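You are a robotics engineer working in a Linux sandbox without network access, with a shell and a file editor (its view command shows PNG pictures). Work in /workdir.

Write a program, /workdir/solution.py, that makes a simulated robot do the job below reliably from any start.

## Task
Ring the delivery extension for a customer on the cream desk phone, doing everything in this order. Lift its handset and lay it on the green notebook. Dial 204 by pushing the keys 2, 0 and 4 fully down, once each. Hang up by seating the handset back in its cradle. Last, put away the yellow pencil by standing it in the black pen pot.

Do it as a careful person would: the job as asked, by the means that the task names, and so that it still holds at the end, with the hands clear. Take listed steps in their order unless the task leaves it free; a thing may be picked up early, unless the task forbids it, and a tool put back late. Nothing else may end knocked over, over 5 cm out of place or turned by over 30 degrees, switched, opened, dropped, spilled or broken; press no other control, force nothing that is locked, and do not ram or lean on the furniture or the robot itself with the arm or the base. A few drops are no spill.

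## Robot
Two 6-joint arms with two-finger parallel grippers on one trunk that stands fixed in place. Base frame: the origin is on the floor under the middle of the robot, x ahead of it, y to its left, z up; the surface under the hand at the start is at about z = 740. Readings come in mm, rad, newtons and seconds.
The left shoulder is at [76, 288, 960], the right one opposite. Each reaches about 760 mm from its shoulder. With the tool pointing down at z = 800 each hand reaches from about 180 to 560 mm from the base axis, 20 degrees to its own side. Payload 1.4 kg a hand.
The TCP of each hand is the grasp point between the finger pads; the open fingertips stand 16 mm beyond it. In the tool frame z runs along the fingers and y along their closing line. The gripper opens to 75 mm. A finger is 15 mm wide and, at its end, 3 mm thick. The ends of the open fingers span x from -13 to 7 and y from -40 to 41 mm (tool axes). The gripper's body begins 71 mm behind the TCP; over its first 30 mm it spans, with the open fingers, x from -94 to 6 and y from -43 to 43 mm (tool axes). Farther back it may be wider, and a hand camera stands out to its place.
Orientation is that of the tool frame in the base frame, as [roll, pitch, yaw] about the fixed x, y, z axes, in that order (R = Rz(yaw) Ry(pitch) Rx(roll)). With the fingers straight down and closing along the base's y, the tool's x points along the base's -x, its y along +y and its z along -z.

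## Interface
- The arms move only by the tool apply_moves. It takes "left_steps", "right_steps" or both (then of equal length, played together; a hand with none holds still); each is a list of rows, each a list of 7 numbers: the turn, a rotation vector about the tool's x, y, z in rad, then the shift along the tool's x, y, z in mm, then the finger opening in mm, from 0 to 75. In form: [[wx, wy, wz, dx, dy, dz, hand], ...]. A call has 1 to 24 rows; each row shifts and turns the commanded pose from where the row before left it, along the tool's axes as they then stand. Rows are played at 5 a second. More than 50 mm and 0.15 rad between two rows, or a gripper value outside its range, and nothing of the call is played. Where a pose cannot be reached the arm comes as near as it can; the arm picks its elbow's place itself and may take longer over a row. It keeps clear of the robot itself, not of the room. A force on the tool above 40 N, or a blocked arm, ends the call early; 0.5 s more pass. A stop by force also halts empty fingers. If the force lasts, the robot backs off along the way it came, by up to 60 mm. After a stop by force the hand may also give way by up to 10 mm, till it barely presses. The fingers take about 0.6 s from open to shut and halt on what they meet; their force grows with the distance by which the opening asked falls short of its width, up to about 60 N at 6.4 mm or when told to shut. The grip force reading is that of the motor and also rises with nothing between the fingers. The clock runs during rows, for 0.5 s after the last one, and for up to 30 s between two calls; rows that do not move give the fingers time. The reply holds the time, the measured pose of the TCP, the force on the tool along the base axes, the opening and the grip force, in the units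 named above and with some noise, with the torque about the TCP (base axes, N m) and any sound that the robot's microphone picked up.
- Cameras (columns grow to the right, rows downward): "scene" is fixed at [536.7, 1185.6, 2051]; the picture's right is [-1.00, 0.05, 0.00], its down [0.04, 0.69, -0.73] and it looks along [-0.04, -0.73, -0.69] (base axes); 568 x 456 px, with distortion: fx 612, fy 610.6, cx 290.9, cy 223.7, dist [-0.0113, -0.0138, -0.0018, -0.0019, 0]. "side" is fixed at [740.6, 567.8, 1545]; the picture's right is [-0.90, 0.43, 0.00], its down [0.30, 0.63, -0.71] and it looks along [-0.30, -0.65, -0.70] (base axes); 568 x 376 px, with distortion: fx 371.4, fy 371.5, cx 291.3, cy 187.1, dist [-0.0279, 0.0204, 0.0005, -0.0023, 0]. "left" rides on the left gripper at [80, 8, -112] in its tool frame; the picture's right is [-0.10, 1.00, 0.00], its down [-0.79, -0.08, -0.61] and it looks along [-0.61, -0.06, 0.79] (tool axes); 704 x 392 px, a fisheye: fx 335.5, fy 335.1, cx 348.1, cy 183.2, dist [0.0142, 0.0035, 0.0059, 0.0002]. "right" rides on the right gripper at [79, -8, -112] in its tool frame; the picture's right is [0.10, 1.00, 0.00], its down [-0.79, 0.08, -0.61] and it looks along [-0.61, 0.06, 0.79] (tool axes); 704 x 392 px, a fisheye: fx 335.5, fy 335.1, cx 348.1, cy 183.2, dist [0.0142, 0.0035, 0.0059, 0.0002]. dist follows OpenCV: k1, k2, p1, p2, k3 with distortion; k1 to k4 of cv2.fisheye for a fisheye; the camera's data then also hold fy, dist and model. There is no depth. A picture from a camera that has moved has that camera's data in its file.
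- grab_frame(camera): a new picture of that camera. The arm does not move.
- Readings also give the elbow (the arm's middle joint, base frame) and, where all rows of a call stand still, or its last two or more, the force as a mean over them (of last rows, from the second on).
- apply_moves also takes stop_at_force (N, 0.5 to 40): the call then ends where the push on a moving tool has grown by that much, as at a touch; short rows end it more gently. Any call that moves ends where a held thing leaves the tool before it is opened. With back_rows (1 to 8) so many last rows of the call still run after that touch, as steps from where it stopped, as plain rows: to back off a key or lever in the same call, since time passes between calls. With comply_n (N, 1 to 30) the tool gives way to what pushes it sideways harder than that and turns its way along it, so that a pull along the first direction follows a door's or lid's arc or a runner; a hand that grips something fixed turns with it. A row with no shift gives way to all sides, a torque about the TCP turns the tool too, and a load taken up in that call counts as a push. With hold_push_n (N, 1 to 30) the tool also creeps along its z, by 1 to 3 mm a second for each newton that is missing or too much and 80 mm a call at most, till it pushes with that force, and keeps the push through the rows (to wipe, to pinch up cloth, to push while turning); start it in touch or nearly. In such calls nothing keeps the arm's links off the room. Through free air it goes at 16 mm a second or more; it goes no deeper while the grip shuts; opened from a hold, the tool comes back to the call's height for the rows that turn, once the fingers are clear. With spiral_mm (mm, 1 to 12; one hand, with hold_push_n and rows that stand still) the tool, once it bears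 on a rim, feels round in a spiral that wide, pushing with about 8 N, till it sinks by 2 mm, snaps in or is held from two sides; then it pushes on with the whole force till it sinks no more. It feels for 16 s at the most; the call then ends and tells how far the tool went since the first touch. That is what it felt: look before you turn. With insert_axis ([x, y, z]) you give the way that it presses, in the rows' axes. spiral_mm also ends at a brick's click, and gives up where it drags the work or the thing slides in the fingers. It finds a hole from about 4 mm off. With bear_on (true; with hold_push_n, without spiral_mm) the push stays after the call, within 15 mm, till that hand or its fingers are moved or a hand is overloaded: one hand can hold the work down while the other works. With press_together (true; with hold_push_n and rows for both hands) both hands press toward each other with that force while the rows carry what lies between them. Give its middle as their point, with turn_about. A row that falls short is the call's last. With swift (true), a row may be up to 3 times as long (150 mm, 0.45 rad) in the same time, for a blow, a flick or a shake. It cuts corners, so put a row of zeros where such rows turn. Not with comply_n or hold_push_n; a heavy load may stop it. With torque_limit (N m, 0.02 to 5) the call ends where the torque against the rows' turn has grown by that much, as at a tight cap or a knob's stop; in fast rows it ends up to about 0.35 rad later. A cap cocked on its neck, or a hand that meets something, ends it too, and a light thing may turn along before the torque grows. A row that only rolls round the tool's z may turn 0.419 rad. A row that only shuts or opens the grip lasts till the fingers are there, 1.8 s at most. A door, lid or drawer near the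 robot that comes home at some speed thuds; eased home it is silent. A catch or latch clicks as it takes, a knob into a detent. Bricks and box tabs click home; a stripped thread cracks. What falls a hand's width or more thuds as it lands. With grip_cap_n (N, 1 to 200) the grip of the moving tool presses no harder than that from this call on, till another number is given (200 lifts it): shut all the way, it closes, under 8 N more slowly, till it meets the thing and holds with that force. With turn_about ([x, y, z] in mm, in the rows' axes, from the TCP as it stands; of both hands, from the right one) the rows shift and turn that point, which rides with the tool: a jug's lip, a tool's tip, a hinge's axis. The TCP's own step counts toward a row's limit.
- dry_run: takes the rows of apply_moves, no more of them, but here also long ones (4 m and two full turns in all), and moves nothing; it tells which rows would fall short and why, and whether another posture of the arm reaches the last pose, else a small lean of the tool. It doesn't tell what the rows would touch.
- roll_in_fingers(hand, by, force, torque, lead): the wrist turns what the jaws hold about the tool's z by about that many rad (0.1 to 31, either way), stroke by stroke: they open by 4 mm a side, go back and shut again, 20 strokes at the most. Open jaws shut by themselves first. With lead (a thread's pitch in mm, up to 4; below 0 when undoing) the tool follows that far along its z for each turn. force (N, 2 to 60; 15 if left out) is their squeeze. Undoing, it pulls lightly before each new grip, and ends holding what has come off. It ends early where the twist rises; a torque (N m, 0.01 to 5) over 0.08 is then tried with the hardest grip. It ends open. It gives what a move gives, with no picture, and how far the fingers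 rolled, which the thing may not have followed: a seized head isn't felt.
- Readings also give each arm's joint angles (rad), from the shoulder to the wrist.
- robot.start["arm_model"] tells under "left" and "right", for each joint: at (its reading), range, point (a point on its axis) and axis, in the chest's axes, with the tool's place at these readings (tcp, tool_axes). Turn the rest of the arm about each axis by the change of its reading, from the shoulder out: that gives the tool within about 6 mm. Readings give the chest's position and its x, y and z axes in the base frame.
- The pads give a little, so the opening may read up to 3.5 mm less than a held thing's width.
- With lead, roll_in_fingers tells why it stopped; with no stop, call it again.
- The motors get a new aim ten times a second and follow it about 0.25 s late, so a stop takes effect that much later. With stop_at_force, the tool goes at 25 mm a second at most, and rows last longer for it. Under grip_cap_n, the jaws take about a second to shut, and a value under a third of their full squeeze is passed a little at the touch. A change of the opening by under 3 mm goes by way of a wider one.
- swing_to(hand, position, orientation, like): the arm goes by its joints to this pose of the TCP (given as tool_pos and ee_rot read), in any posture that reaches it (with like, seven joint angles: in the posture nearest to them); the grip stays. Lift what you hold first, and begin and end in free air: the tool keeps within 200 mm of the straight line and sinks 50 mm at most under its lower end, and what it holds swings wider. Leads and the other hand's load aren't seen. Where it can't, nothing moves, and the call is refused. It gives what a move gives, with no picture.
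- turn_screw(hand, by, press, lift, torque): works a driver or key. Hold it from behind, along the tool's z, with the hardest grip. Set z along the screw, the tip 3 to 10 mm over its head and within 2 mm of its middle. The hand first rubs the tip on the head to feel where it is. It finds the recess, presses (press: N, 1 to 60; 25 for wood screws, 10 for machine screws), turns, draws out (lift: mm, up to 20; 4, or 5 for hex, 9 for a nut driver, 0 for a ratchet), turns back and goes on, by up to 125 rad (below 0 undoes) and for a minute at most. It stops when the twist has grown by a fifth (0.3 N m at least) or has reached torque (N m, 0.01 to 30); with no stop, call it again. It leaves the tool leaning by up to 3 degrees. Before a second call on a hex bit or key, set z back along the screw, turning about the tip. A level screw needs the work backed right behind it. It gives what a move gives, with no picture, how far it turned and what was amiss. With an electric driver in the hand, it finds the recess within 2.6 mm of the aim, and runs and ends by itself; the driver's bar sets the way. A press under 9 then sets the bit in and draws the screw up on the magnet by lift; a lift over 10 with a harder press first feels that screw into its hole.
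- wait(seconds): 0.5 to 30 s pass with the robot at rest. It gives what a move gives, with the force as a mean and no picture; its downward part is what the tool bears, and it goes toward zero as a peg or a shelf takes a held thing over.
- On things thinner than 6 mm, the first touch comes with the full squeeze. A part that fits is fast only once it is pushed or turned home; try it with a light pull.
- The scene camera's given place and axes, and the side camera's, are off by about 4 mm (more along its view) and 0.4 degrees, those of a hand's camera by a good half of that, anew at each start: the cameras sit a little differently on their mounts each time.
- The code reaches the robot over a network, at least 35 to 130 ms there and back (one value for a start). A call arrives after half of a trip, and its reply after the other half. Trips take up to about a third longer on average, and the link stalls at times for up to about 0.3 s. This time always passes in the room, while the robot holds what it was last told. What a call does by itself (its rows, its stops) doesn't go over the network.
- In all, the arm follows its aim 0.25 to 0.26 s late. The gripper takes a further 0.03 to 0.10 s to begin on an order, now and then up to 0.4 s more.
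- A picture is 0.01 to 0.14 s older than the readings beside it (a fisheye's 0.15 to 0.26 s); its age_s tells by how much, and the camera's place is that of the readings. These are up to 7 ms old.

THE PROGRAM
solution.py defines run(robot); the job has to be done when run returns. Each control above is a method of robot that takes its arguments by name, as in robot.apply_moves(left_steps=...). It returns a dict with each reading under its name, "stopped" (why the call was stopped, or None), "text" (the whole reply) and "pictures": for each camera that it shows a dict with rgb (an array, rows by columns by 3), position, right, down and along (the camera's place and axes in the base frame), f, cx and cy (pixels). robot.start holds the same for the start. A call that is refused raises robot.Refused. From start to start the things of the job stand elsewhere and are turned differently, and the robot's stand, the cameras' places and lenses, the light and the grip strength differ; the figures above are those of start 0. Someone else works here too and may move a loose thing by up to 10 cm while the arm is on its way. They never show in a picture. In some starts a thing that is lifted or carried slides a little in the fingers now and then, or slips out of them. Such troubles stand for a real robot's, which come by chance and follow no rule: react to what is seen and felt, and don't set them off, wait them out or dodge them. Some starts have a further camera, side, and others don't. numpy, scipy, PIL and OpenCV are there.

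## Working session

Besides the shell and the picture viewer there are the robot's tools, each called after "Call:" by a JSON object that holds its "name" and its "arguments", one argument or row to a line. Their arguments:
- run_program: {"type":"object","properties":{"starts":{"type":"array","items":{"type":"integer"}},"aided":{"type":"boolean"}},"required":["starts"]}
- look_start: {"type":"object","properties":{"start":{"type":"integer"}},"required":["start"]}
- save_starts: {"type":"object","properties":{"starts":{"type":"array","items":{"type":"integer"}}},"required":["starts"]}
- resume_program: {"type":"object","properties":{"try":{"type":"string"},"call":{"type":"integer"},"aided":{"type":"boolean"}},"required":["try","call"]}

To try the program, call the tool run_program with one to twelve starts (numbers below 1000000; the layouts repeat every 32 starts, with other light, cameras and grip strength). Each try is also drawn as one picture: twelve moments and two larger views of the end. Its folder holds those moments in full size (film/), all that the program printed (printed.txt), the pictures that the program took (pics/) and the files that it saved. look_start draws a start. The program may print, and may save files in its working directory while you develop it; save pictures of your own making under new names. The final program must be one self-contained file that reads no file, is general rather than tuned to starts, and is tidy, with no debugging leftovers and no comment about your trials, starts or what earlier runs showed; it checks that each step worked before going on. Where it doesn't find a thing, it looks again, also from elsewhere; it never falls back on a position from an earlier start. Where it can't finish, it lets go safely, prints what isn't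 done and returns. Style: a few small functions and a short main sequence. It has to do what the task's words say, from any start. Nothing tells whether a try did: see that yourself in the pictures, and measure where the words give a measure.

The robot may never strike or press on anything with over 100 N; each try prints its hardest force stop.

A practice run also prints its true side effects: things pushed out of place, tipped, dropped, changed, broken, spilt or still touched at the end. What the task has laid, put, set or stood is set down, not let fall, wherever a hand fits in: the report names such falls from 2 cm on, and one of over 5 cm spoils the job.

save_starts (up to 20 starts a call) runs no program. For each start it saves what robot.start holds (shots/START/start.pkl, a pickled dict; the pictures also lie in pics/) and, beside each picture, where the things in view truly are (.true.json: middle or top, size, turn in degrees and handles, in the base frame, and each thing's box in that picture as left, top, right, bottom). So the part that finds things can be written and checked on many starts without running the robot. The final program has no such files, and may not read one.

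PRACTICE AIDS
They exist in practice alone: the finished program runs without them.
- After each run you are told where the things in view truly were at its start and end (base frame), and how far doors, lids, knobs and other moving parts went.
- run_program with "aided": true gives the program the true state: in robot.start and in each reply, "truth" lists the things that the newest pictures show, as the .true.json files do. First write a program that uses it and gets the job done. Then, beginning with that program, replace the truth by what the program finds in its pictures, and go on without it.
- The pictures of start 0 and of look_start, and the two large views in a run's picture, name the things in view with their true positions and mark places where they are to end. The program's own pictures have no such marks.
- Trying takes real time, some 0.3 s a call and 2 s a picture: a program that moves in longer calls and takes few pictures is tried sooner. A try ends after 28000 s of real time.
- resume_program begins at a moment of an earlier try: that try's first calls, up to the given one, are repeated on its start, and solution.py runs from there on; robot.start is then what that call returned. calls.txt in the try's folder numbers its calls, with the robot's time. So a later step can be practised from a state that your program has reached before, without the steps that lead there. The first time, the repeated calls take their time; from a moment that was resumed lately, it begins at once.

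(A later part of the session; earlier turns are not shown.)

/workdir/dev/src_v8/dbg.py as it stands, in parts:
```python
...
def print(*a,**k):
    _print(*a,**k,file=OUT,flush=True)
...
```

View /workdir/runs/043_start270/film.png

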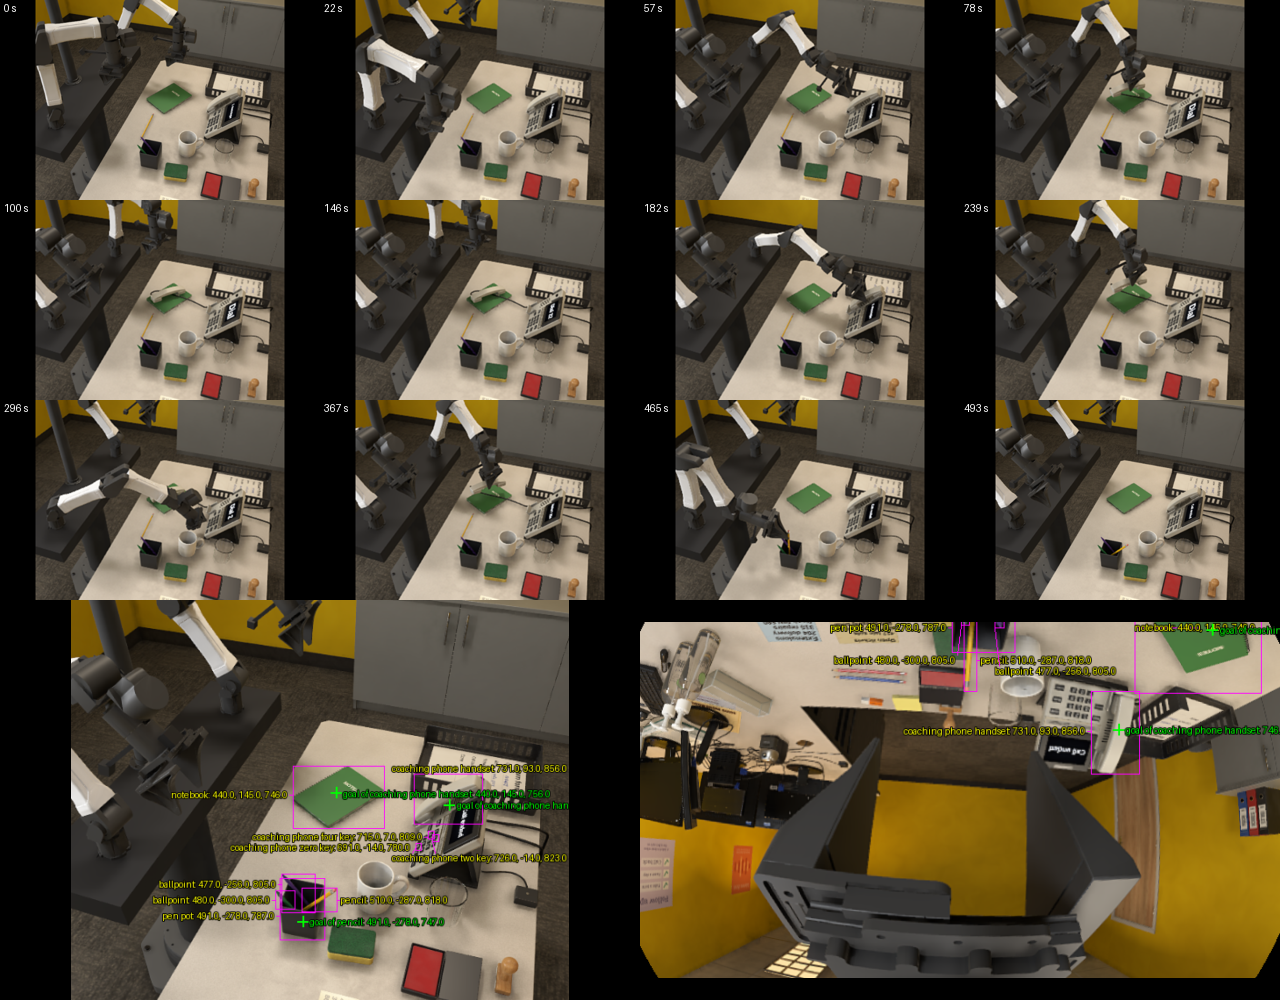

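View /workdir/runs/043_start272/film.png

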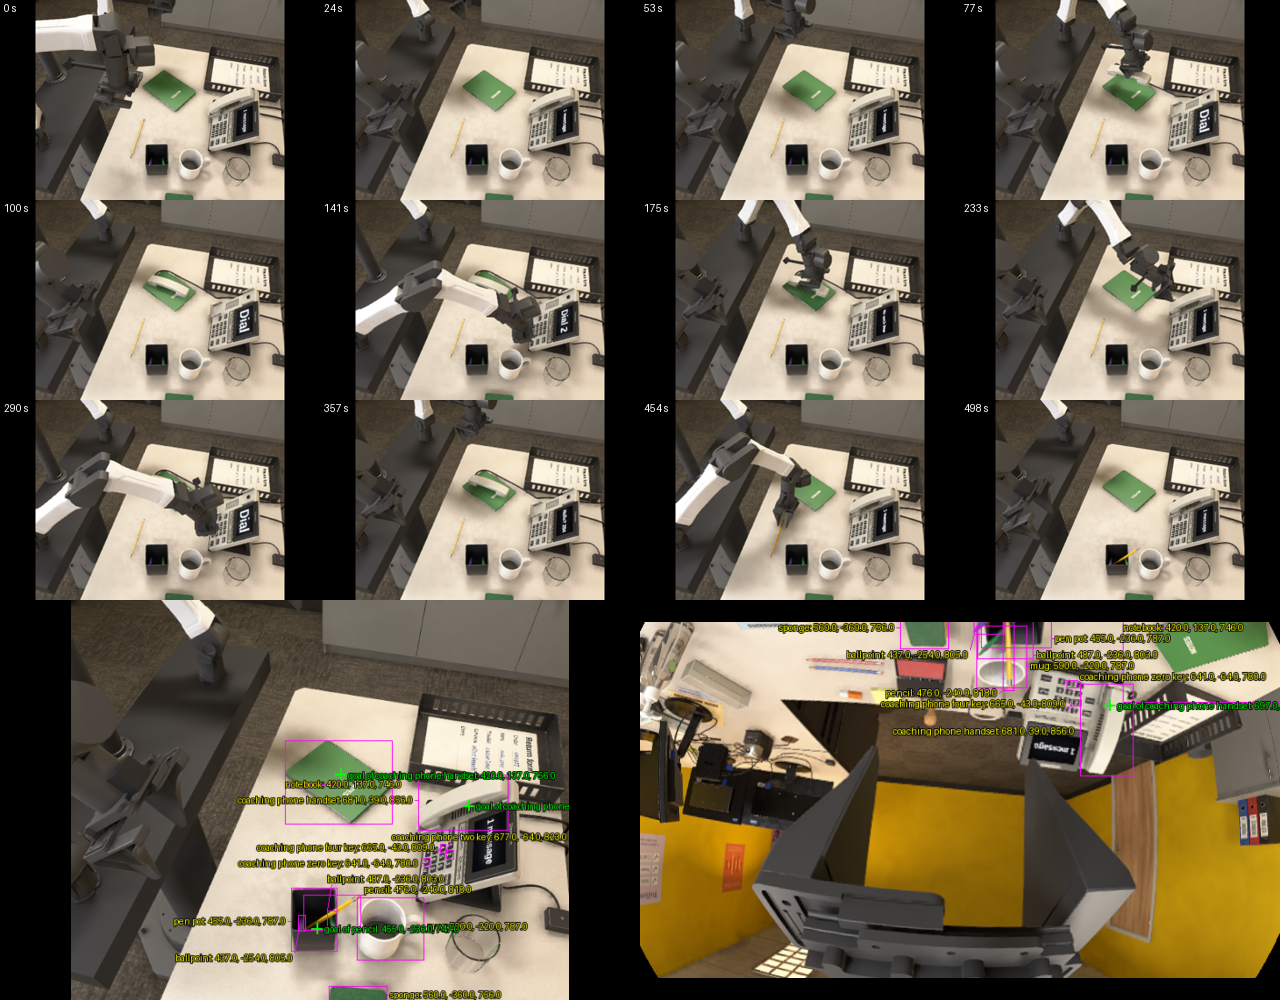

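```bash
cd /workdir && ls runs/043_start274/pics | grep png | tr '\n' ' '; echo; ls runs/043_start270/pics | grep png | tr '\n' ' '; echo; ls runs/043_start272/pics | grep png | tr '\n' ' '; cat dev/pm.py; cat src/d_phone.py
```

```text
000_left.png 000_right.png 000_scene.png 000_side.png 008_left.png 016_right.png 019_right.png 025_left.png 029_left.png 032_left.png 036_left.png 040_left.png 044_left.png 047_left.png 051_left.png 054_left.png 058_left.png 061_left.png 065_left.png 069_left.png 072_left.png 076_left.png 080_left.png 
000_left.png 000_right.png 000_scene.png 000_side.png 008_left.png 016_right.png 019_right.png 025_left.png 029_left.png 032_scene.png 035_left.png 039_left.png 042_scene.png 045_left.png 053_left.png 056_left.png 061_left.png 101_left.png 105_right.png 109_right.png 115_right.png 118_right.png 137_right.png 146_left.png 150_left.png 154_left.png 168_left.png 171_left.png 174_left.png 187_left.png 202_left.png 207_scene.png 210_left.png 218_left.png 222_left.png 230_left.png 264_left.png 271_right.png 278_right.png 297_right.png 302_right.png 324_right.png 331_right.png 350_right.png 358_left.png 362_left.png 365_left.png 378_left.png 380_left.png 383_left.png 397_left.png 416_left.png 422_scene.png 425_right.png 428_scene.png 431_right.png 440_right.png 443_right.png 461_right.png 491_right.png 
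000_left.png 000_right.png 000_scene.png 000_side.png 007_left.png 014_right.png 018_right.png 024_left.png 027_left.png 031_scene.png 034_left.png 042_left.png 046_scene.png 049_left.png 060_left.png 065_left.png 068_left.png 099_left.png 104_right.png 108_right.png 114_right.png 121_right.png 142_right.png 147_right.png 168_right.png 177_left.png 181_left.png 184_left.png 195_left.png 197_left.png 200_left.png 215_left.png 235_left.png 240_scene.png 243_left.png 252_left.png 255_left.png 259_left.png 297_left.png 308_right.png 312_right.png 331_right.png 334_right.png 355_right.png 359_right.png 377_right.png 385_left.png 389_left.png 394_left.png 405_left.png 407_left.png 414_left.png 430_left.png 449_left.png 455_scene.png 458_right.png 461_scene.png 464_right.png 469_right.png 472_right.png 491_right.png 517_right.png import sys,cv2,glob,numpy as np
cols,sc,run=int(sys.argv[1]),float(sys.argv[2]),sys.argv[3]
T=[]
for n in sys.argv[4:]:
    f=glob.glob(f'/workdir/runs/{run}/pics/{int(n):03d}_*.png')[0]; im=cv2.resize(cv2.imread(f),(int(704*sc),int(392*sc)),interpolation=cv2.INTER_AREA)
    cv2.putText(im,n,(4,16),0,0.55,(0,255,255),2); T.append(im)
while len(T)%cols: T.append(0*T[0])
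cv2.imwrite('/workdir/dev/g.png',np.vstack([np.hstack(T[i:i+cols]) for i in range(0,len(T),cols)]))
# ---------------------------------------------------------------- the phone
# Its frame sits on top of the 5 key: x to the right, y up the face, z out of it.

SLOPE = 50
KEYS = {name: (21.0 * (i % 3 - 1), 18.5 * (1 - i // 3)) for i, name in enumerate("123456789*0#")}
SIDE_KEYS = [(-52.2, 18.5), (-52.2, -9.5), (55.1, 18.5), (55.1, -9.5), (55.1, -37)]
DARK_PATCHES = ([(x, y, 7.7, 5.8, 0, 1.4) for x, y in KEYS.values()]
                + [(x, y, 10.9, 6.2, 0, 1.4) for x, y in SIDE_KEYS]
                + [(1.9, 106.9, 55.4, 32.3, 2.1, 0)])  # keys and display: middle, half size, top, height
BEZEL = 57.2


def phone_pose(x, y, yaw):
    return shift(x, y, DESK + 70) @ turn("z", yaw - 90) @ turn("x", SLOPE)


def face_outline(eye):
    points, normals = [(x, BEZEL, -2.2) for x in np.linspace(-60, 65, 16)], [(0, -1, 0)] * 16
    for x, y, a, b, top, height in DARK_PATCHES:
        for nx, ny in [(1, 0), (-1, 0), (0, 1), (0, -1)]:
            z = top - height * (nx * (eye[0] - x) + ny * (eye[1] - y) > 0)
            for t in np.linspace(-0.6, 0.6, 3) if height else np.linspace(-0.92, 0.92, 14):
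                points.append((x + a * (nx + t * abs(ny)), y + b * (ny + t * abs(nx)), z))
                normals.append((nx, ny, 0))
    return np.array(points), np.array(normals), np.cross(normals, [0, 0, 1])


def face_brightness(x, y):
    shade = np.where(y > BEZEL, 0.3, 1.0)
    for cx, cy, a, b, _, height in DARK_PATCHES:
        inside = np.clip((a - abs(x - cx)) / 3 + 0.5, 0, 1) * np.clip((b - abs(y - cy)) / 3 + 0.5, 0, 1)
        shade -= (0.7 if height else 0.3) * inside
    return shade


def fine_pattern(image):
    """An image less its local mean, and zero where it is unseen."""
    seen = np.isfinite(image)
    mean = ndimage.gaussian_filter(np.nan_to_num(image), 3) / (ndimage.gaussian_filter(1.0 * seen, 3) + 1e-6)
    return np.float32(np.nan_to_num(image - mean))


def match_face(view, planes, across, along, cell=3):
    """The place in one of the planes that looks most like the phone's face: how much so, and its pose."""
    i, j = int(across / cell), int(along / cell)
    x, y = np.meshgrid(np.arange(-22 - i, 23 + i) * cell, np.arange(-16 - j, 50 + j) * cell)
    a, b = x[j:-j, i:-i], y[j:-j, i:-i]
    unlettered = np.float32((abs(a - 2) > 50) | (abs(b - 107) > 24))
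    pattern = fine_pattern(face_brightness(a, b)) * unlettered
    image, matches = cv2.GaussianBlur(view.light, (0, 0), 1.0), []
    for T in planes:
        flat = np.tanh(fine_pattern(view.read(image, view.project(np.dstack([x, y, 0 * x]), T))) / 0.6)
        energy = cv2.matchTemplate(flat**2 + 0.55, unlettered, cv2.TM_CCORR)
        _, score, _, at = cv2.minMaxLoc(cv2.matchTemplate(flat, pattern, cv2.TM_CCORR) / np.sqrt(energy))
        matches.append((score / norm(pattern), T @ shift((at[0] - i) * cell, (at[1] - j) * cell, 0)))
    return max(matches, key=lambda match: match[0])


def search_phone(view):
    """The phone's rough pose in a view from afar, or None."""
    planes = [turn("z", yaw) @ phone_pose(ahead, 0, 0) for yaw in range(-60, 61, 10) for ahead in range(450, 851, 33)]
    score, T = match_face(view, planes, 550, 90)
    DEBUG("search phone", score, T[:3, 3], heading(-T[:3, 2]))
    return T if score > 0.3 else None


def track_phone(view, guess):
    """The phone's exact pose in a close view, or None."""
    planes = [guess @ turn("z", roll) @ shift(0, 0, depth) for roll in (-5, 0, 5) for depth in range(-60, 61, 10)]
    for wide in (False, True):
        T = match_face(view, planes, 90, 90)[1] if wide else guess
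        T, agree, seen = fit_edges(view, view.light, T, face_outline, (4, 4, 3, 2, 1.5), (8, 8, 8, 20, 20, 20))
        DEBUG("track", wide, agree, seen)
        if agree >= max(60, 0.75 * seen):
            return T
    return None


def see_phone(arm):
    """Looks at the phone, and corrects both its pose and the arm's. Returns the view, or None."""
    view = arm.look()
    T = track_phone(view, arm.phone)
    if T is None:
        return None
    arm.phone = arm.calibrate(T, DESK + 70, phone_pose(0, 0, 0)[2, :3])
    view.pose = arm.pose() @ arm.mount
    DEBUG_PHONE(arm, view)
    return view


def find_phone(arm):
    """Seeks the phone from afar, then looks at it closely; also askew, as the fingers or their load may hide it."""
    last, side = arm.phone, np.sign(arm.shoulder[1])
    arm.rise(240)
    for aside, yaw in [(0.8, 0), (1, 35), (0.4, -25), (0.6, 10)]:
        arm.move(hand_pose([290, aside * arm.shoulder[1], DESK + 340], side * yaw, 52))
        arm.phone = search_phone(arm.look())
        if arm.phone is None:
            continue
        yaw = arm.bearing(apply(arm.phone, [0, 45, 0]))
        vantage = apply(turn("z", yaw), [370, 0, 0]) + [*arm.shoulder[:2], DESK + 260]
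        for askew in (0, 45, -45):
            arm.move(hand_pose(vantage, yaw + askew, 70))
            if view := see_phone(arm):
                return view
    arm.phone = last
    raise Unfinished("the phone was not found")


def close_in(arm, stages):
    """Goes through poses that are given in the phone's frame, seeing the phone anew at each."""
    for _ in range(3):
        for stage in stages:
            expected = inv(arm.phone)
            arm.settle(arm.phone @ stage, 2.5)
            tool = arm.pose()
            view = see_phone(arm)
            if view is None or gap(expected @ tool, inv(arm.phone) @ arm.pose())[0] > 20:
                break
        else:
            return view
        if view is None:
            arm.move(arm.pose() @ shift(0, 0, -80))
            find_phone(arm)
    raise Unfinished("the phone could not be kept in sight")


def read_display(arm, view):
    x, y = np.meshgrid(np.arange(-48.0, 52), np.arange(80.0, 134))
    return view.read(view.light, view.project(np.dstack([x, y, 0 * x + 2]), arm.phone))


def digits_shown(display):
    """How many digits the phone has taken; 4 if it shows a longer notice than the answer to a call.

    The display scales its line to fit, so the letters' height tells how long the line is."""
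    rows = np.nanmean(display**2, axis=1)
    weights = np.nan_to_num((rows - np.nanmin(rows)) / (np.nanmax(rows) - np.nanmin(rows)) - 0.1).clip(0)
    height = np.sqrt(12 * np.cov(np.arange(len(rows)), aweights=weights, ddof=0))
    DEBUG("text height", height)
    return np.sum(height < np.array([31, 23.5, 17.5, 12.1]))


def likeness(a, b):
    """How alike the lettering is in two readings of the display, from -1 to 1."""
    a, b = (text - np.nanmean(text, axis=1, keepdims=True) for text in (a[12:-12, 8:-8], b[12:-12, 8:-8]))
    seen = np.isfinite(a + b)
    return np.corrcoef(a[seen], b[seen])[0, 1] if seen.mean() > 0.2 else np.nan
```

```bash
cd /workdir && python3 dev/pm.py 3 0.62 043_start274 8 16 19 25 29 32 36 40 44 47 51 54 58 61 65 69 72 76
```

```text
(no output)
```

View /workdir/dev/g.png

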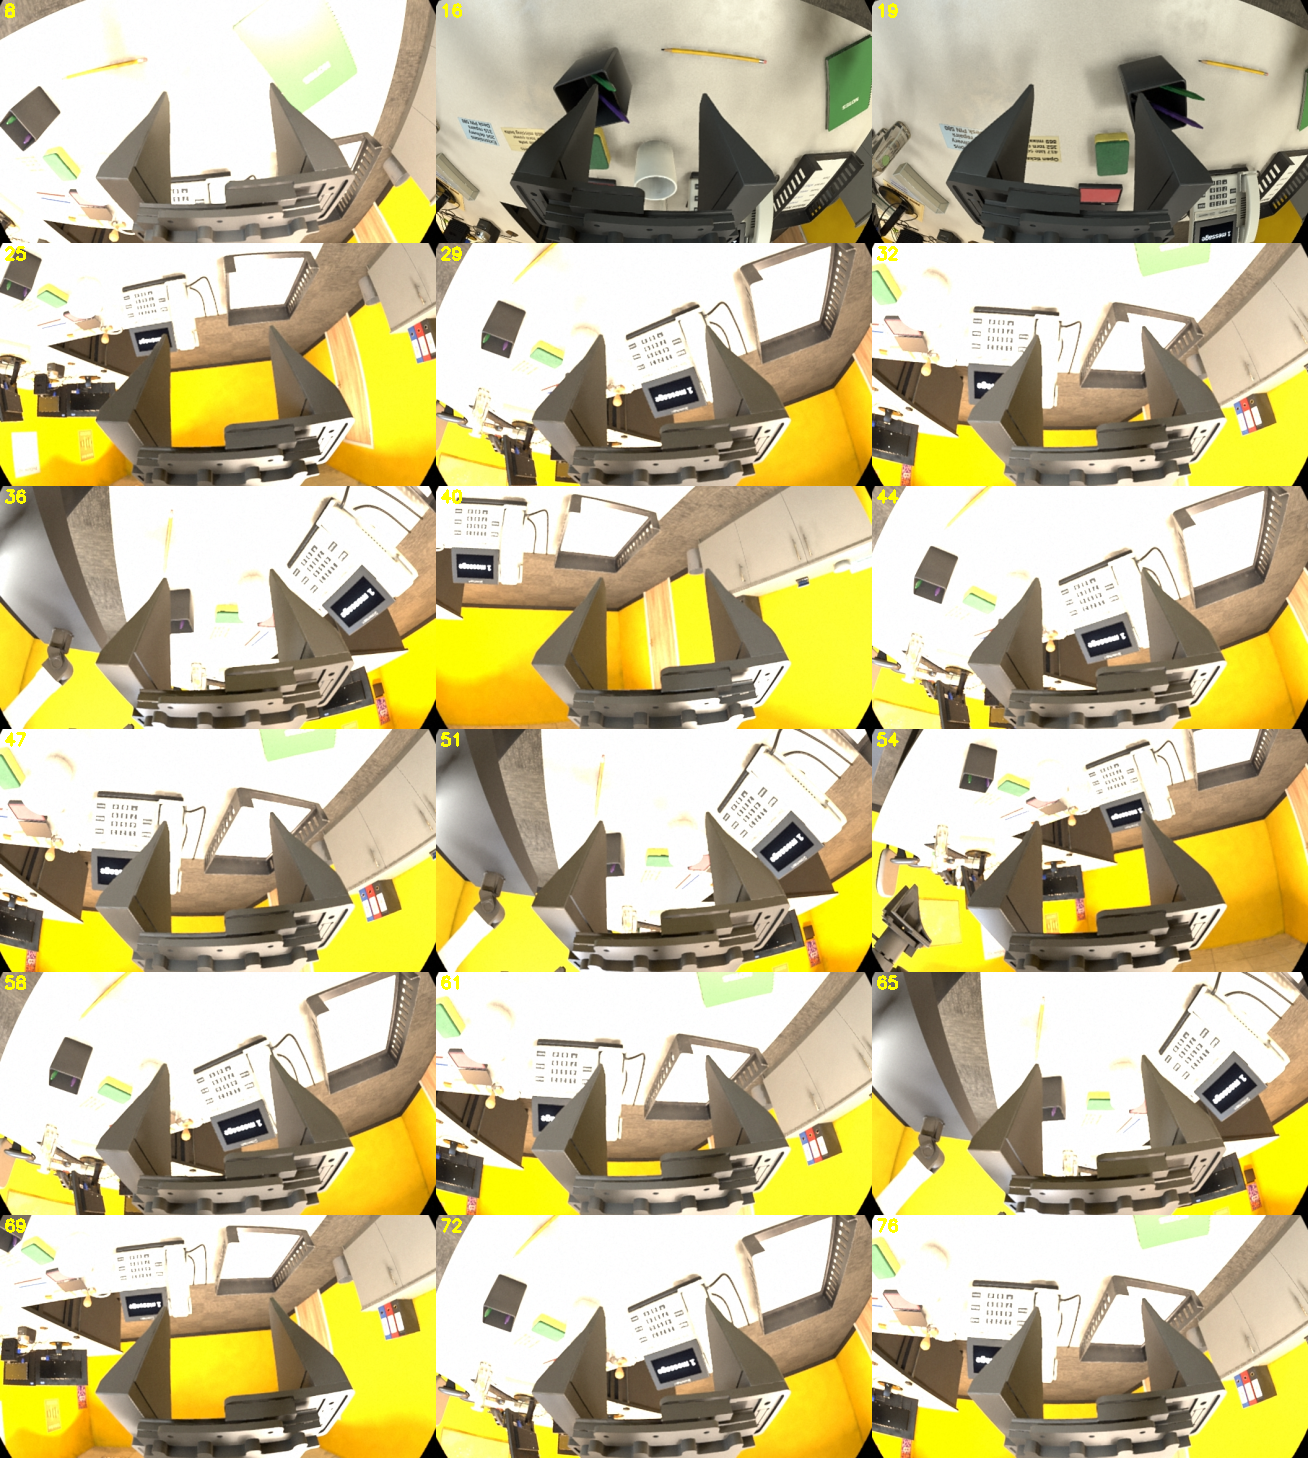

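```bash
cd /workdir && cat src/b_view.py; cat dev/tk.py; cat dev/tk3.py
```

```text
# ---------------------------------------------------------------- pictures

def camera_pose(picture):
    axes = np.column_stack([picture["right"], picture["down"], picture["along"]])
    return frame(Rotation.from_matrix(axes).as_matrix(), picture["position"])


class View:
    """A picture and the place of its camera. What `hidden` masks counts as unseen."""

    def __init__(self, picture, pose=None):
        self.picture = picture
        self.pose = camera_pose(picture) if pose is None else pose
        self.rgb = picture["rgb"].astype(np.float32)
        self.light = np.sqrt(self.rgb.mean(axis=2))
        self.hidden = np.zeros(self.light.shape, np.uint8)

    def project(self, points, T=np.eye(4)):
        """Pixels of points that are given in the frame T."""
        p, d = self.picture, self.picture["dist"]
        x, y, z = np.moveaxis(apply(inv(self.pose) @ T, points), -1, 0)
        if p["model"] == "fisheye":
            r = np.hypot(x, y) + 1e-9
            t = np.arctan2(r, z)
            k = t * (1 + t**2 * (d[0] + t**2 * (d[1] + t**2 * (d[2] + t**2 * d[3])))) / r
            a, b = k * x, k * y
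        else:
            x, y = np.clip([x, y] / np.maximum(z, 1), -1.2, 1.2)
            s = x * x + y * y
            k = 1 + s * (d[0] + s * (d[1] + s * d[4]))
            a = k * x + 2 * d[2] * x * y + d[3] * (s + 2 * x * x)
            b = k * y + 2 * d[3] * x * y + d[2] * (s + 2 * y * y)
        return np.stack([p["f"] * a + p["cx"], p["fy"] * b + p["cy"]], axis=-1)

    def read(self, image, pixels):
        """Values of a grey or colour image at pixels; NaN where they are hidden or outside."""
        if image.ndim == 3:
            return np.stack([self.read(image[..., i], pixels) for i in range(3)], axis=-1)
        image = np.where(self.hidden, np.nan, image)
        return ndimage.map_coordinates(image, [pixels[..., 1], pixels[..., 0]], order=1, cval=np.nan)

    def hide(self, points, T, margin=5):
        hull = cv2.convexHull(np.int32(self.project(points, T).clip(-3000, 3000)))
        cv2.fillConvexPoly(self.hidden, hull, 1)
        cv2.polylines(self.hidden, [hull], True, 1, 2 * margin)


def find_edges(view, image, T, points, normals, tangents, reach):
    """Seeks a rise of a grey image, or any change of a colour image, along each normal, up to `reach` mm away.

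    Returns which points have one, its pixel and the direction across it."""
    steps = np.arange(-24, 25) * reach / 14
    profiles = view.read(image, view.project(points[:, None] + normals[:, None] * steps[:, None], T))
    slopes = ndimage.gaussian_filter1d(profiles, 4, axis=1, order=1, truncate=2.4)[:, 10:-10]
    if image.ndim == 3:
        slopes = norm(slopes, axis=2)
    seen = np.isfinite(slopes).all(axis=1)
    slopes = np.nan_to_num(slopes)
    best = slopes[:, 1:-1].argmax(axis=1) + 1
    a, b, c = (slopes[np.arange(len(points)), best + i] for i in (-1, 0, 1))
    found = seen & (b >= np.maximum(a, c)) & (b > 0.2 * np.percentile(b[seen], 75) if seen.any() else False)
    offsets = (best - 14 + np.clip(0.5 * (a - c) / (a - 2 * b + c - 1e-9), -1, 1)) * reach / 14
    edge = points + normals * offsets[:, None]
    pixels = view.project(edge, T)
    return seen, found, pixels, unit(view.project(edge + tangents, T) - pixels)[:, ::-1] * [1, -1]


def fit_edges(view, image, T, outline, reaches, spread, within=0.8):
    """Moves the pose T until the model's outline lies on the picture's edges.

    `outline` gives points, normals and tangents as seen from an eye in the model's frame; `spread`
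    tells how far T may be off (degrees about, then mm along its axes). Returns the pose, the number
    of points that agree with it, and the number in view."""
    scale = np.r_[np.radians(spread[:3]), spread[3:]]
    x = np.zeros(6)
    for reach in reaches:
        pose = T @ twist(x * scale)
        points, normals, tangents = outline(apply(inv(pose), view.pose[:3, 3]))
        seen, found, pixels, across = find_edges(view, image, pose, points, normals, tangents, reach)
        if found.sum() < 8:
            return T, 0, seen.sum()

        def misses(x):
            return np.sum((view.project(points[found], T @ twist(x * scale)) - pixels[found]) * across[found], axis=1)

        soft = max(0.4, reach / 4)
        x = least_squares(lambda x: np.r_[np.arcsinh(misses(x) / soft), x], x, loss="cauchy", f_scale=2, max_nfev=30).x
    return T @ twist(x * scale), np.sum(abs(misses(x)) < within), seen.sum()


exec(open('load.py').read())
import json,glob
from PIL import Image
def DEBUG(*a): print('   ',*a)
def view(run,n):
    f=glob.glob(f'/workdir/runs/{run}/pics/{n:03d}_*.png')[0]; j=json.load(open(f[:-3]+'json')); j['rgb']=np.array(Image.open(f).convert('RGB')); return View(j)
mount=frame(Rotation.from_matrix(np.array([[-0.10,1,0],[-0.79,-0.08,-0.61],[-0.61,-0.06,0.79]]).T).as_matrix(),[80,8,-112])
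def masked(v,grasp):
    tool=v.pose@inv(mount)
    for corners in [*finger_corners(41.4), apply(inv(grasp),HANDSET_BOX)]:
        for i in range(0,len(corners)-4,4): v.hide(corners[i:i+8],tool)
    v.hidden[int(v.project(np.array([7.0,0,-58]),tool)[1]):]=1
    return v
if __name__=='__main__':
    P=phone_pose(665,-64,0); tiles=[]
    for n in (244,253,263,266,285,303):
        v=masked(view('039_start255',n),GRASPS[0]); print(n)
        T=track_phone(v,P)
        if T is not None: P=T
        T,a,s=fit_edges(v,v.light,P,face_outline,(4,4,3,2,1.5),(8,8,8,20,20,20)); print('  refit',a,s,(inv(T@CRADLE)@v.pose@inv(mount)@inv(GRASPS[0]))[:3,3])
        im=v.picture['rgb'][:,:,::-1].copy(); im[v.hidden>0]//=2
        im=cv2.resize(im[:200,60:340],None,fx=2,fy=2)
        for p in v.project(face_outline(apply(inv(T),v.pose[:3,3]))[0],T): cv2.circle(im,(int(2*(p[0]-60)+.5),int(2*p[1]+.5)),1,(0,0,255),-1)
        tiles.append(im)
    cv2.imwrite('g.png',np.vstack([np.hstack(tiles[:3]),np.hstack(tiles[3:])]))
import os; os.environ['OMP_NUM_THREADS']='1'; os.environ['OPENBLAS_NUM_THREADS']='1'
exec(open('load.py').read())
cv2.setNumThreads(1)
def DEBUG(*a): pass
if len(sys.argv)>1: exec(open(sys.argv[1]).read())
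S=pickle.load(open('track.pkl','rb'))
from collections import defaultdict
from multiprocessing import Pool
import time
by=defaultdict(list)
for i,s in enumerate(S): by[s[2]].append(i)
jobs=[(i,k) for kind,I in by.items() for k,i in enumerate((I*30)[:30] if kind=='dial' else I[::max(1,len(I)//50)][:50])]
def one(j):
    i,k=j; r,n,kind,pic,pose,hid,T=S[i]; v=View(pic,pose); v.hidden=hid; g=np.random.default_rng(i*100+k)
    G=T@twist(np.r_[np.radians(g.normal(0,1.2,3)),unit(g.normal(size=3))*g.uniform(6,30)])
    t=time.time(); F=track_phone(v,G)
    return kind,('lost' if F is None else 'ok' if gap(F,T)[0]<4 else 'WRONG'),time.time()-t,r,n
with Pool(os.cpu_count()) as p: R=p.map(one,jobs)
from collections import Counter
print(sorted(Counter((k,o) for k,o,*_ in R).items()),'time %.2f'%np.mean([r[2] for r in R])); print([(k,o,r,n) for k,o,t,r,n in R if o!='ok' and k!='dial'][:14])
```

```bash
cd /workdir && python3 - <<'E'
import glob,cv2,numpy as np,os
R={}
for d in sorted(glob.glob('runs/0*_start*')):
    s=int(d.split('start')[1])
    for side in('left','right'):
        fs=sorted(glob.glob(d+f'/pics/*_{side}.png'))
        fs=[f for f in fs if not f.split('/')[-1].startswith('000')]
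        if not fs or not 3<int(fs[0].split('/')[-1][:3])<22: continue
        im=cv2.imread(fs[0])[10:130,200:500]; f0=glob.glob(d+f'/pics/000_{side}.png')
        R[s,side]=((im.min(axis=2)>=250).mean(),np.median(im.mean(axis=2)),cv2.imread(f0[0]).mean() if f0 else -1,d)
L=sorted(R.items(),key=lambda kv:(-kv[1][0],-kv[1][1]))
print(len(L))
for k,v in L[:14]: print(k,k[0]%32,np.round(v[:3],2),v[3])
print(np.percentile([v[1] for v in R.values()],[0,1,5,25,50,75,95,99]))
a=cv2.imread('runs/043_start274/pics/029_left.png'); b=cv2.imread('runs/043_start274/pics/000_left.png')
c=cv2.resize(a[80:290,260:480],None,fx=3,fy=3,interpolation=cv2.INTER_CUBIC)
out=np.zeros((630,660+704,3),np.uint8); out[:,:660]=c; out[:392,660:]=b; cv2.imwrite('dev/g.png',out)
E
```

```text
178
(274, 'left') 18 [  0.74 254.33 193.02] runs/043_start274
(229, 'right') 5 [2.3000e-01 2.4833e+02 1.7625e+02] runs/038_start229
(236, 'left') 12 [8.0000e-02 1.9767e+02 1.2496e+02] runs/038_start236
(258, 'left') 2 [7.0000e-02 1.8167e+02 1.1765e+02] runs/041_start258
(259, 'right') 3 [5.0000e-02 2.2300e+02 1.5293e+02] runs/041_start259
(113, 'right') 17 [2.0000e-02 2.3533e+02 1.4271e+02] runs/016_start113
(114, 'right') 18 [1.0000e-02 2.3833e+02 1.7179e+02] runs/017_start114
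(228, 'left') 4 [1.0000e-02 1.1067e+02 1.2568e+02] runs/022_start228
(270, 'left') 14 [  0.   183.67 110.51] runs/043_start270
(266, 'left') 10 [  0.   125.67 115.37] runs/041_start266
(244, 'right') 20 [  0.   214.   145.25] runs/024_start244
(247, 'right') 23 [  0.   220.33 135.6 ] runs/039_start247
(116, 'right') 20 [  0.   202.33 119.35] runs/017_start116
(115, 'right') 19 [  0.   217.   114.77] runs/017_start115
[ 49.33333333  64.28333333 108.63333333 129.66666667 158.33333333
 185.         213.15       240.63333333]
```

View /workdir/dev/g.png

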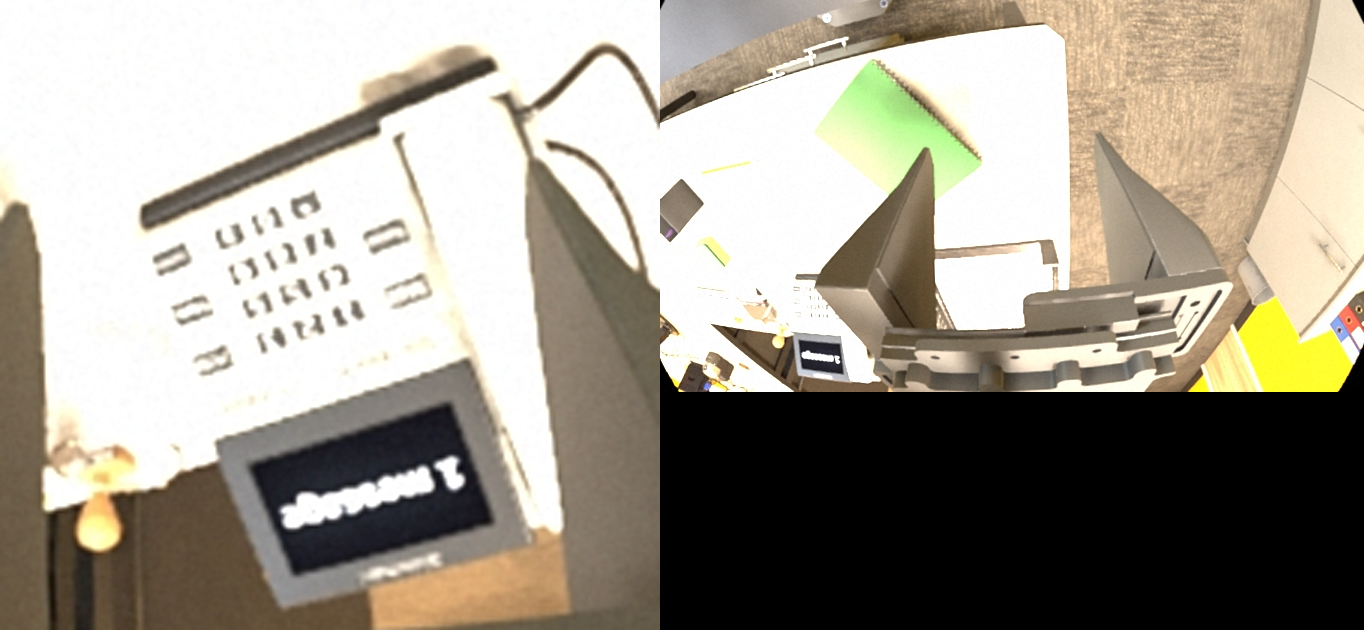

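```bash
cd /workdir; ls dev | tr '\n' ' '
```

```text
an.sh an14.py ba.py c.png cal.py cam.py col.py crop.py dd.py debug.txt dh.py disp.py dk.py ed.py ex1.py ex10.py ex11.py ex12.py ex13.py ex14.py ex15.py ex16.py ex17.py ex2.py ex3.py ex4.py ex5.py ex6.py ex7.py ex8.py ex9.py ex_head.py final_v6.py final_v7.py final_v8.py fing.pkl fing.py fing2.py fr.py g.png g1.png grid.py guesses.pkl hk.py hold.py hs.py hs10.py hs11.py hs12.py hs13.py hs2.py hs3.py hs4.py hs5.py hs6.py hs7.py hs8.py hs9.py hsl.py jac.py jit.py js.py jt.py kin.py kp.py kq.py lay.py lead.py load.py m_left0.png m_left1.png m_right0.png m_right1.png m_scene0.png m_scene1.png mont.py moved.py nb1.py o1.txt o2.txt p1.py p2.py ph.py pm.py post.py ps.sh reach.py reach2.py sc1.py sm.sh sol_v1.py solution_dev_v5.py src_D src_tap src_v2 src_v3 src_v4 src_v5 src_v6 src_v7 src_v8 st1.py t1.py t2.py t3.py t4.py t5.py t6.py t7.py t8.py t9.py tab.py tk.py tk2.py tk3.py tk4.py track.pkl v1.py views.pkl views2.pkl views3.pkl vw.py 
```

```bash
cd /workdir && sed -n 95,135p runs/043_start270/calls.txt | tr '\n' ';'; echo; sed -n 100,160p runs/043_start272/calls.txt | tr '\n' ';'; python3 dev/pm.py 3 0.62 043_start270 115 118 137; cp dev/g.png dev/g1.png; python3 dev/pm.py 3 0.62 043_start272 121 142 147 168; python3 -c "
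import cv2,numpy as np
cv2.imwrite('dev/g.png',np.vstack([cv2.imread('dev/g1.png'),cv2.imread('dev/g.png')]))"
```

```text
95 116.7 s apply_moves;96 117.9 s wait;97 118.0 s grab_frame;98 119.1 s apply_moves;99 120.2 s wait;100 120.2 s grab_frame;101 121.3 s apply_moves;102 122.3 s apply_moves;103 123.1 s apply_moves;104 123.9 s apply_moves;105 124.7 s apply_moves;106 125.5 s apply_moves;107 126.2 s apply_moves;108 127.0 s apply_moves;109 127.8 s apply_moves;110 128.6 s apply_moves;111 129.4 s apply_moves;112 130.4 s apply_moves;113 131.4 s apply_moves;114 132.4 s apply_moves;115 133.4 s apply_moves;116 134.5 s wait;117 134.6 s grab_frame;118 136.1 s apply_moves;119 137.5 s apply_moves;120 141.3 s apply_moves;121 142.5 s apply_moves;122 144.5 s apply_moves;123 145.6 s wait;124 145.6 s grab_frame;125 147.5 s apply_moves;126 150.3 s apply_moves;127 151.4 s wait;128 151.5 s grab_frame;129 152.9 s apply_moves;130 154.0 s wait;131 154.3 s grab_frame;132 156.2 s apply_moves;133 157.2 s apply_moves;134 158.2 s apply_moves;135 159.2 s apply_moves;
100 118.7 s apply_moves;101 119.8 s wait;102 119.8 s grab_frame;103 120.9 s apply_moves;104 121.9 s apply_moves;105 122.6 s apply_moves;106 123.4 s apply_moves;107 124.2 s apply_moves;108 125.0 s apply_moves;109 125.8 s apply_moves;110 126.6 s apply_moves;111 127.3 s apply_moves;112 128.1 s apply_moves;113 128.9 s apply_moves;114 129.7 s apply_moves;115 130.4 s apply_moves;116 131.2 s apply_moves;117 132.2 s apply_moves;118 133.2 s apply_moves;119 134.1 s apply_moves;120 135.2 s wait;121 135.2 s grab_frame;122 136.5 s apply_moves;123 137.5 s apply_moves;124 138.4 s apply_moves;125 139.5 s wait;126 139.6 s grab_frame;127 140.6 s apply_moves;128 141.6 s apply_moves;129 142.3 s apply_moves;130 143.1 s apply_moves;131 143.9 s apply_moves;132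 144.7 s apply_moves;133 145.4 s apply_moves;134 146.2 s apply_moves;135 147.0 s apply_moves;136 147.8 s apply_moves;137 148.5 s apply_moves;138 149.3 s apply_moves;139 150.1 s apply_moves;140 151.1 s apply_moves;141 152.0 s apply_moves;142 153.0 s apply_moves;143 154.0 s apply_moves;144 155.0 s wait;145 155.1 s grab_frame;146 156.6 s apply_moves;147 157.9 s apply_moves;148 161.3 s apply_moves;149 162.5 s apply_moves;150 164.7 s apply_moves;151 165.7 s wait;152 165.8 s grab_frame;153 167.7 s apply_moves;154 169.2 s apply_moves;155 170.3 s wait;156 170.4 s grab_frame;157 171.8 s apply_moves;158 172.8 s wait;159 172.9 s grab_frame;160 174.7 s apply_moves;
```

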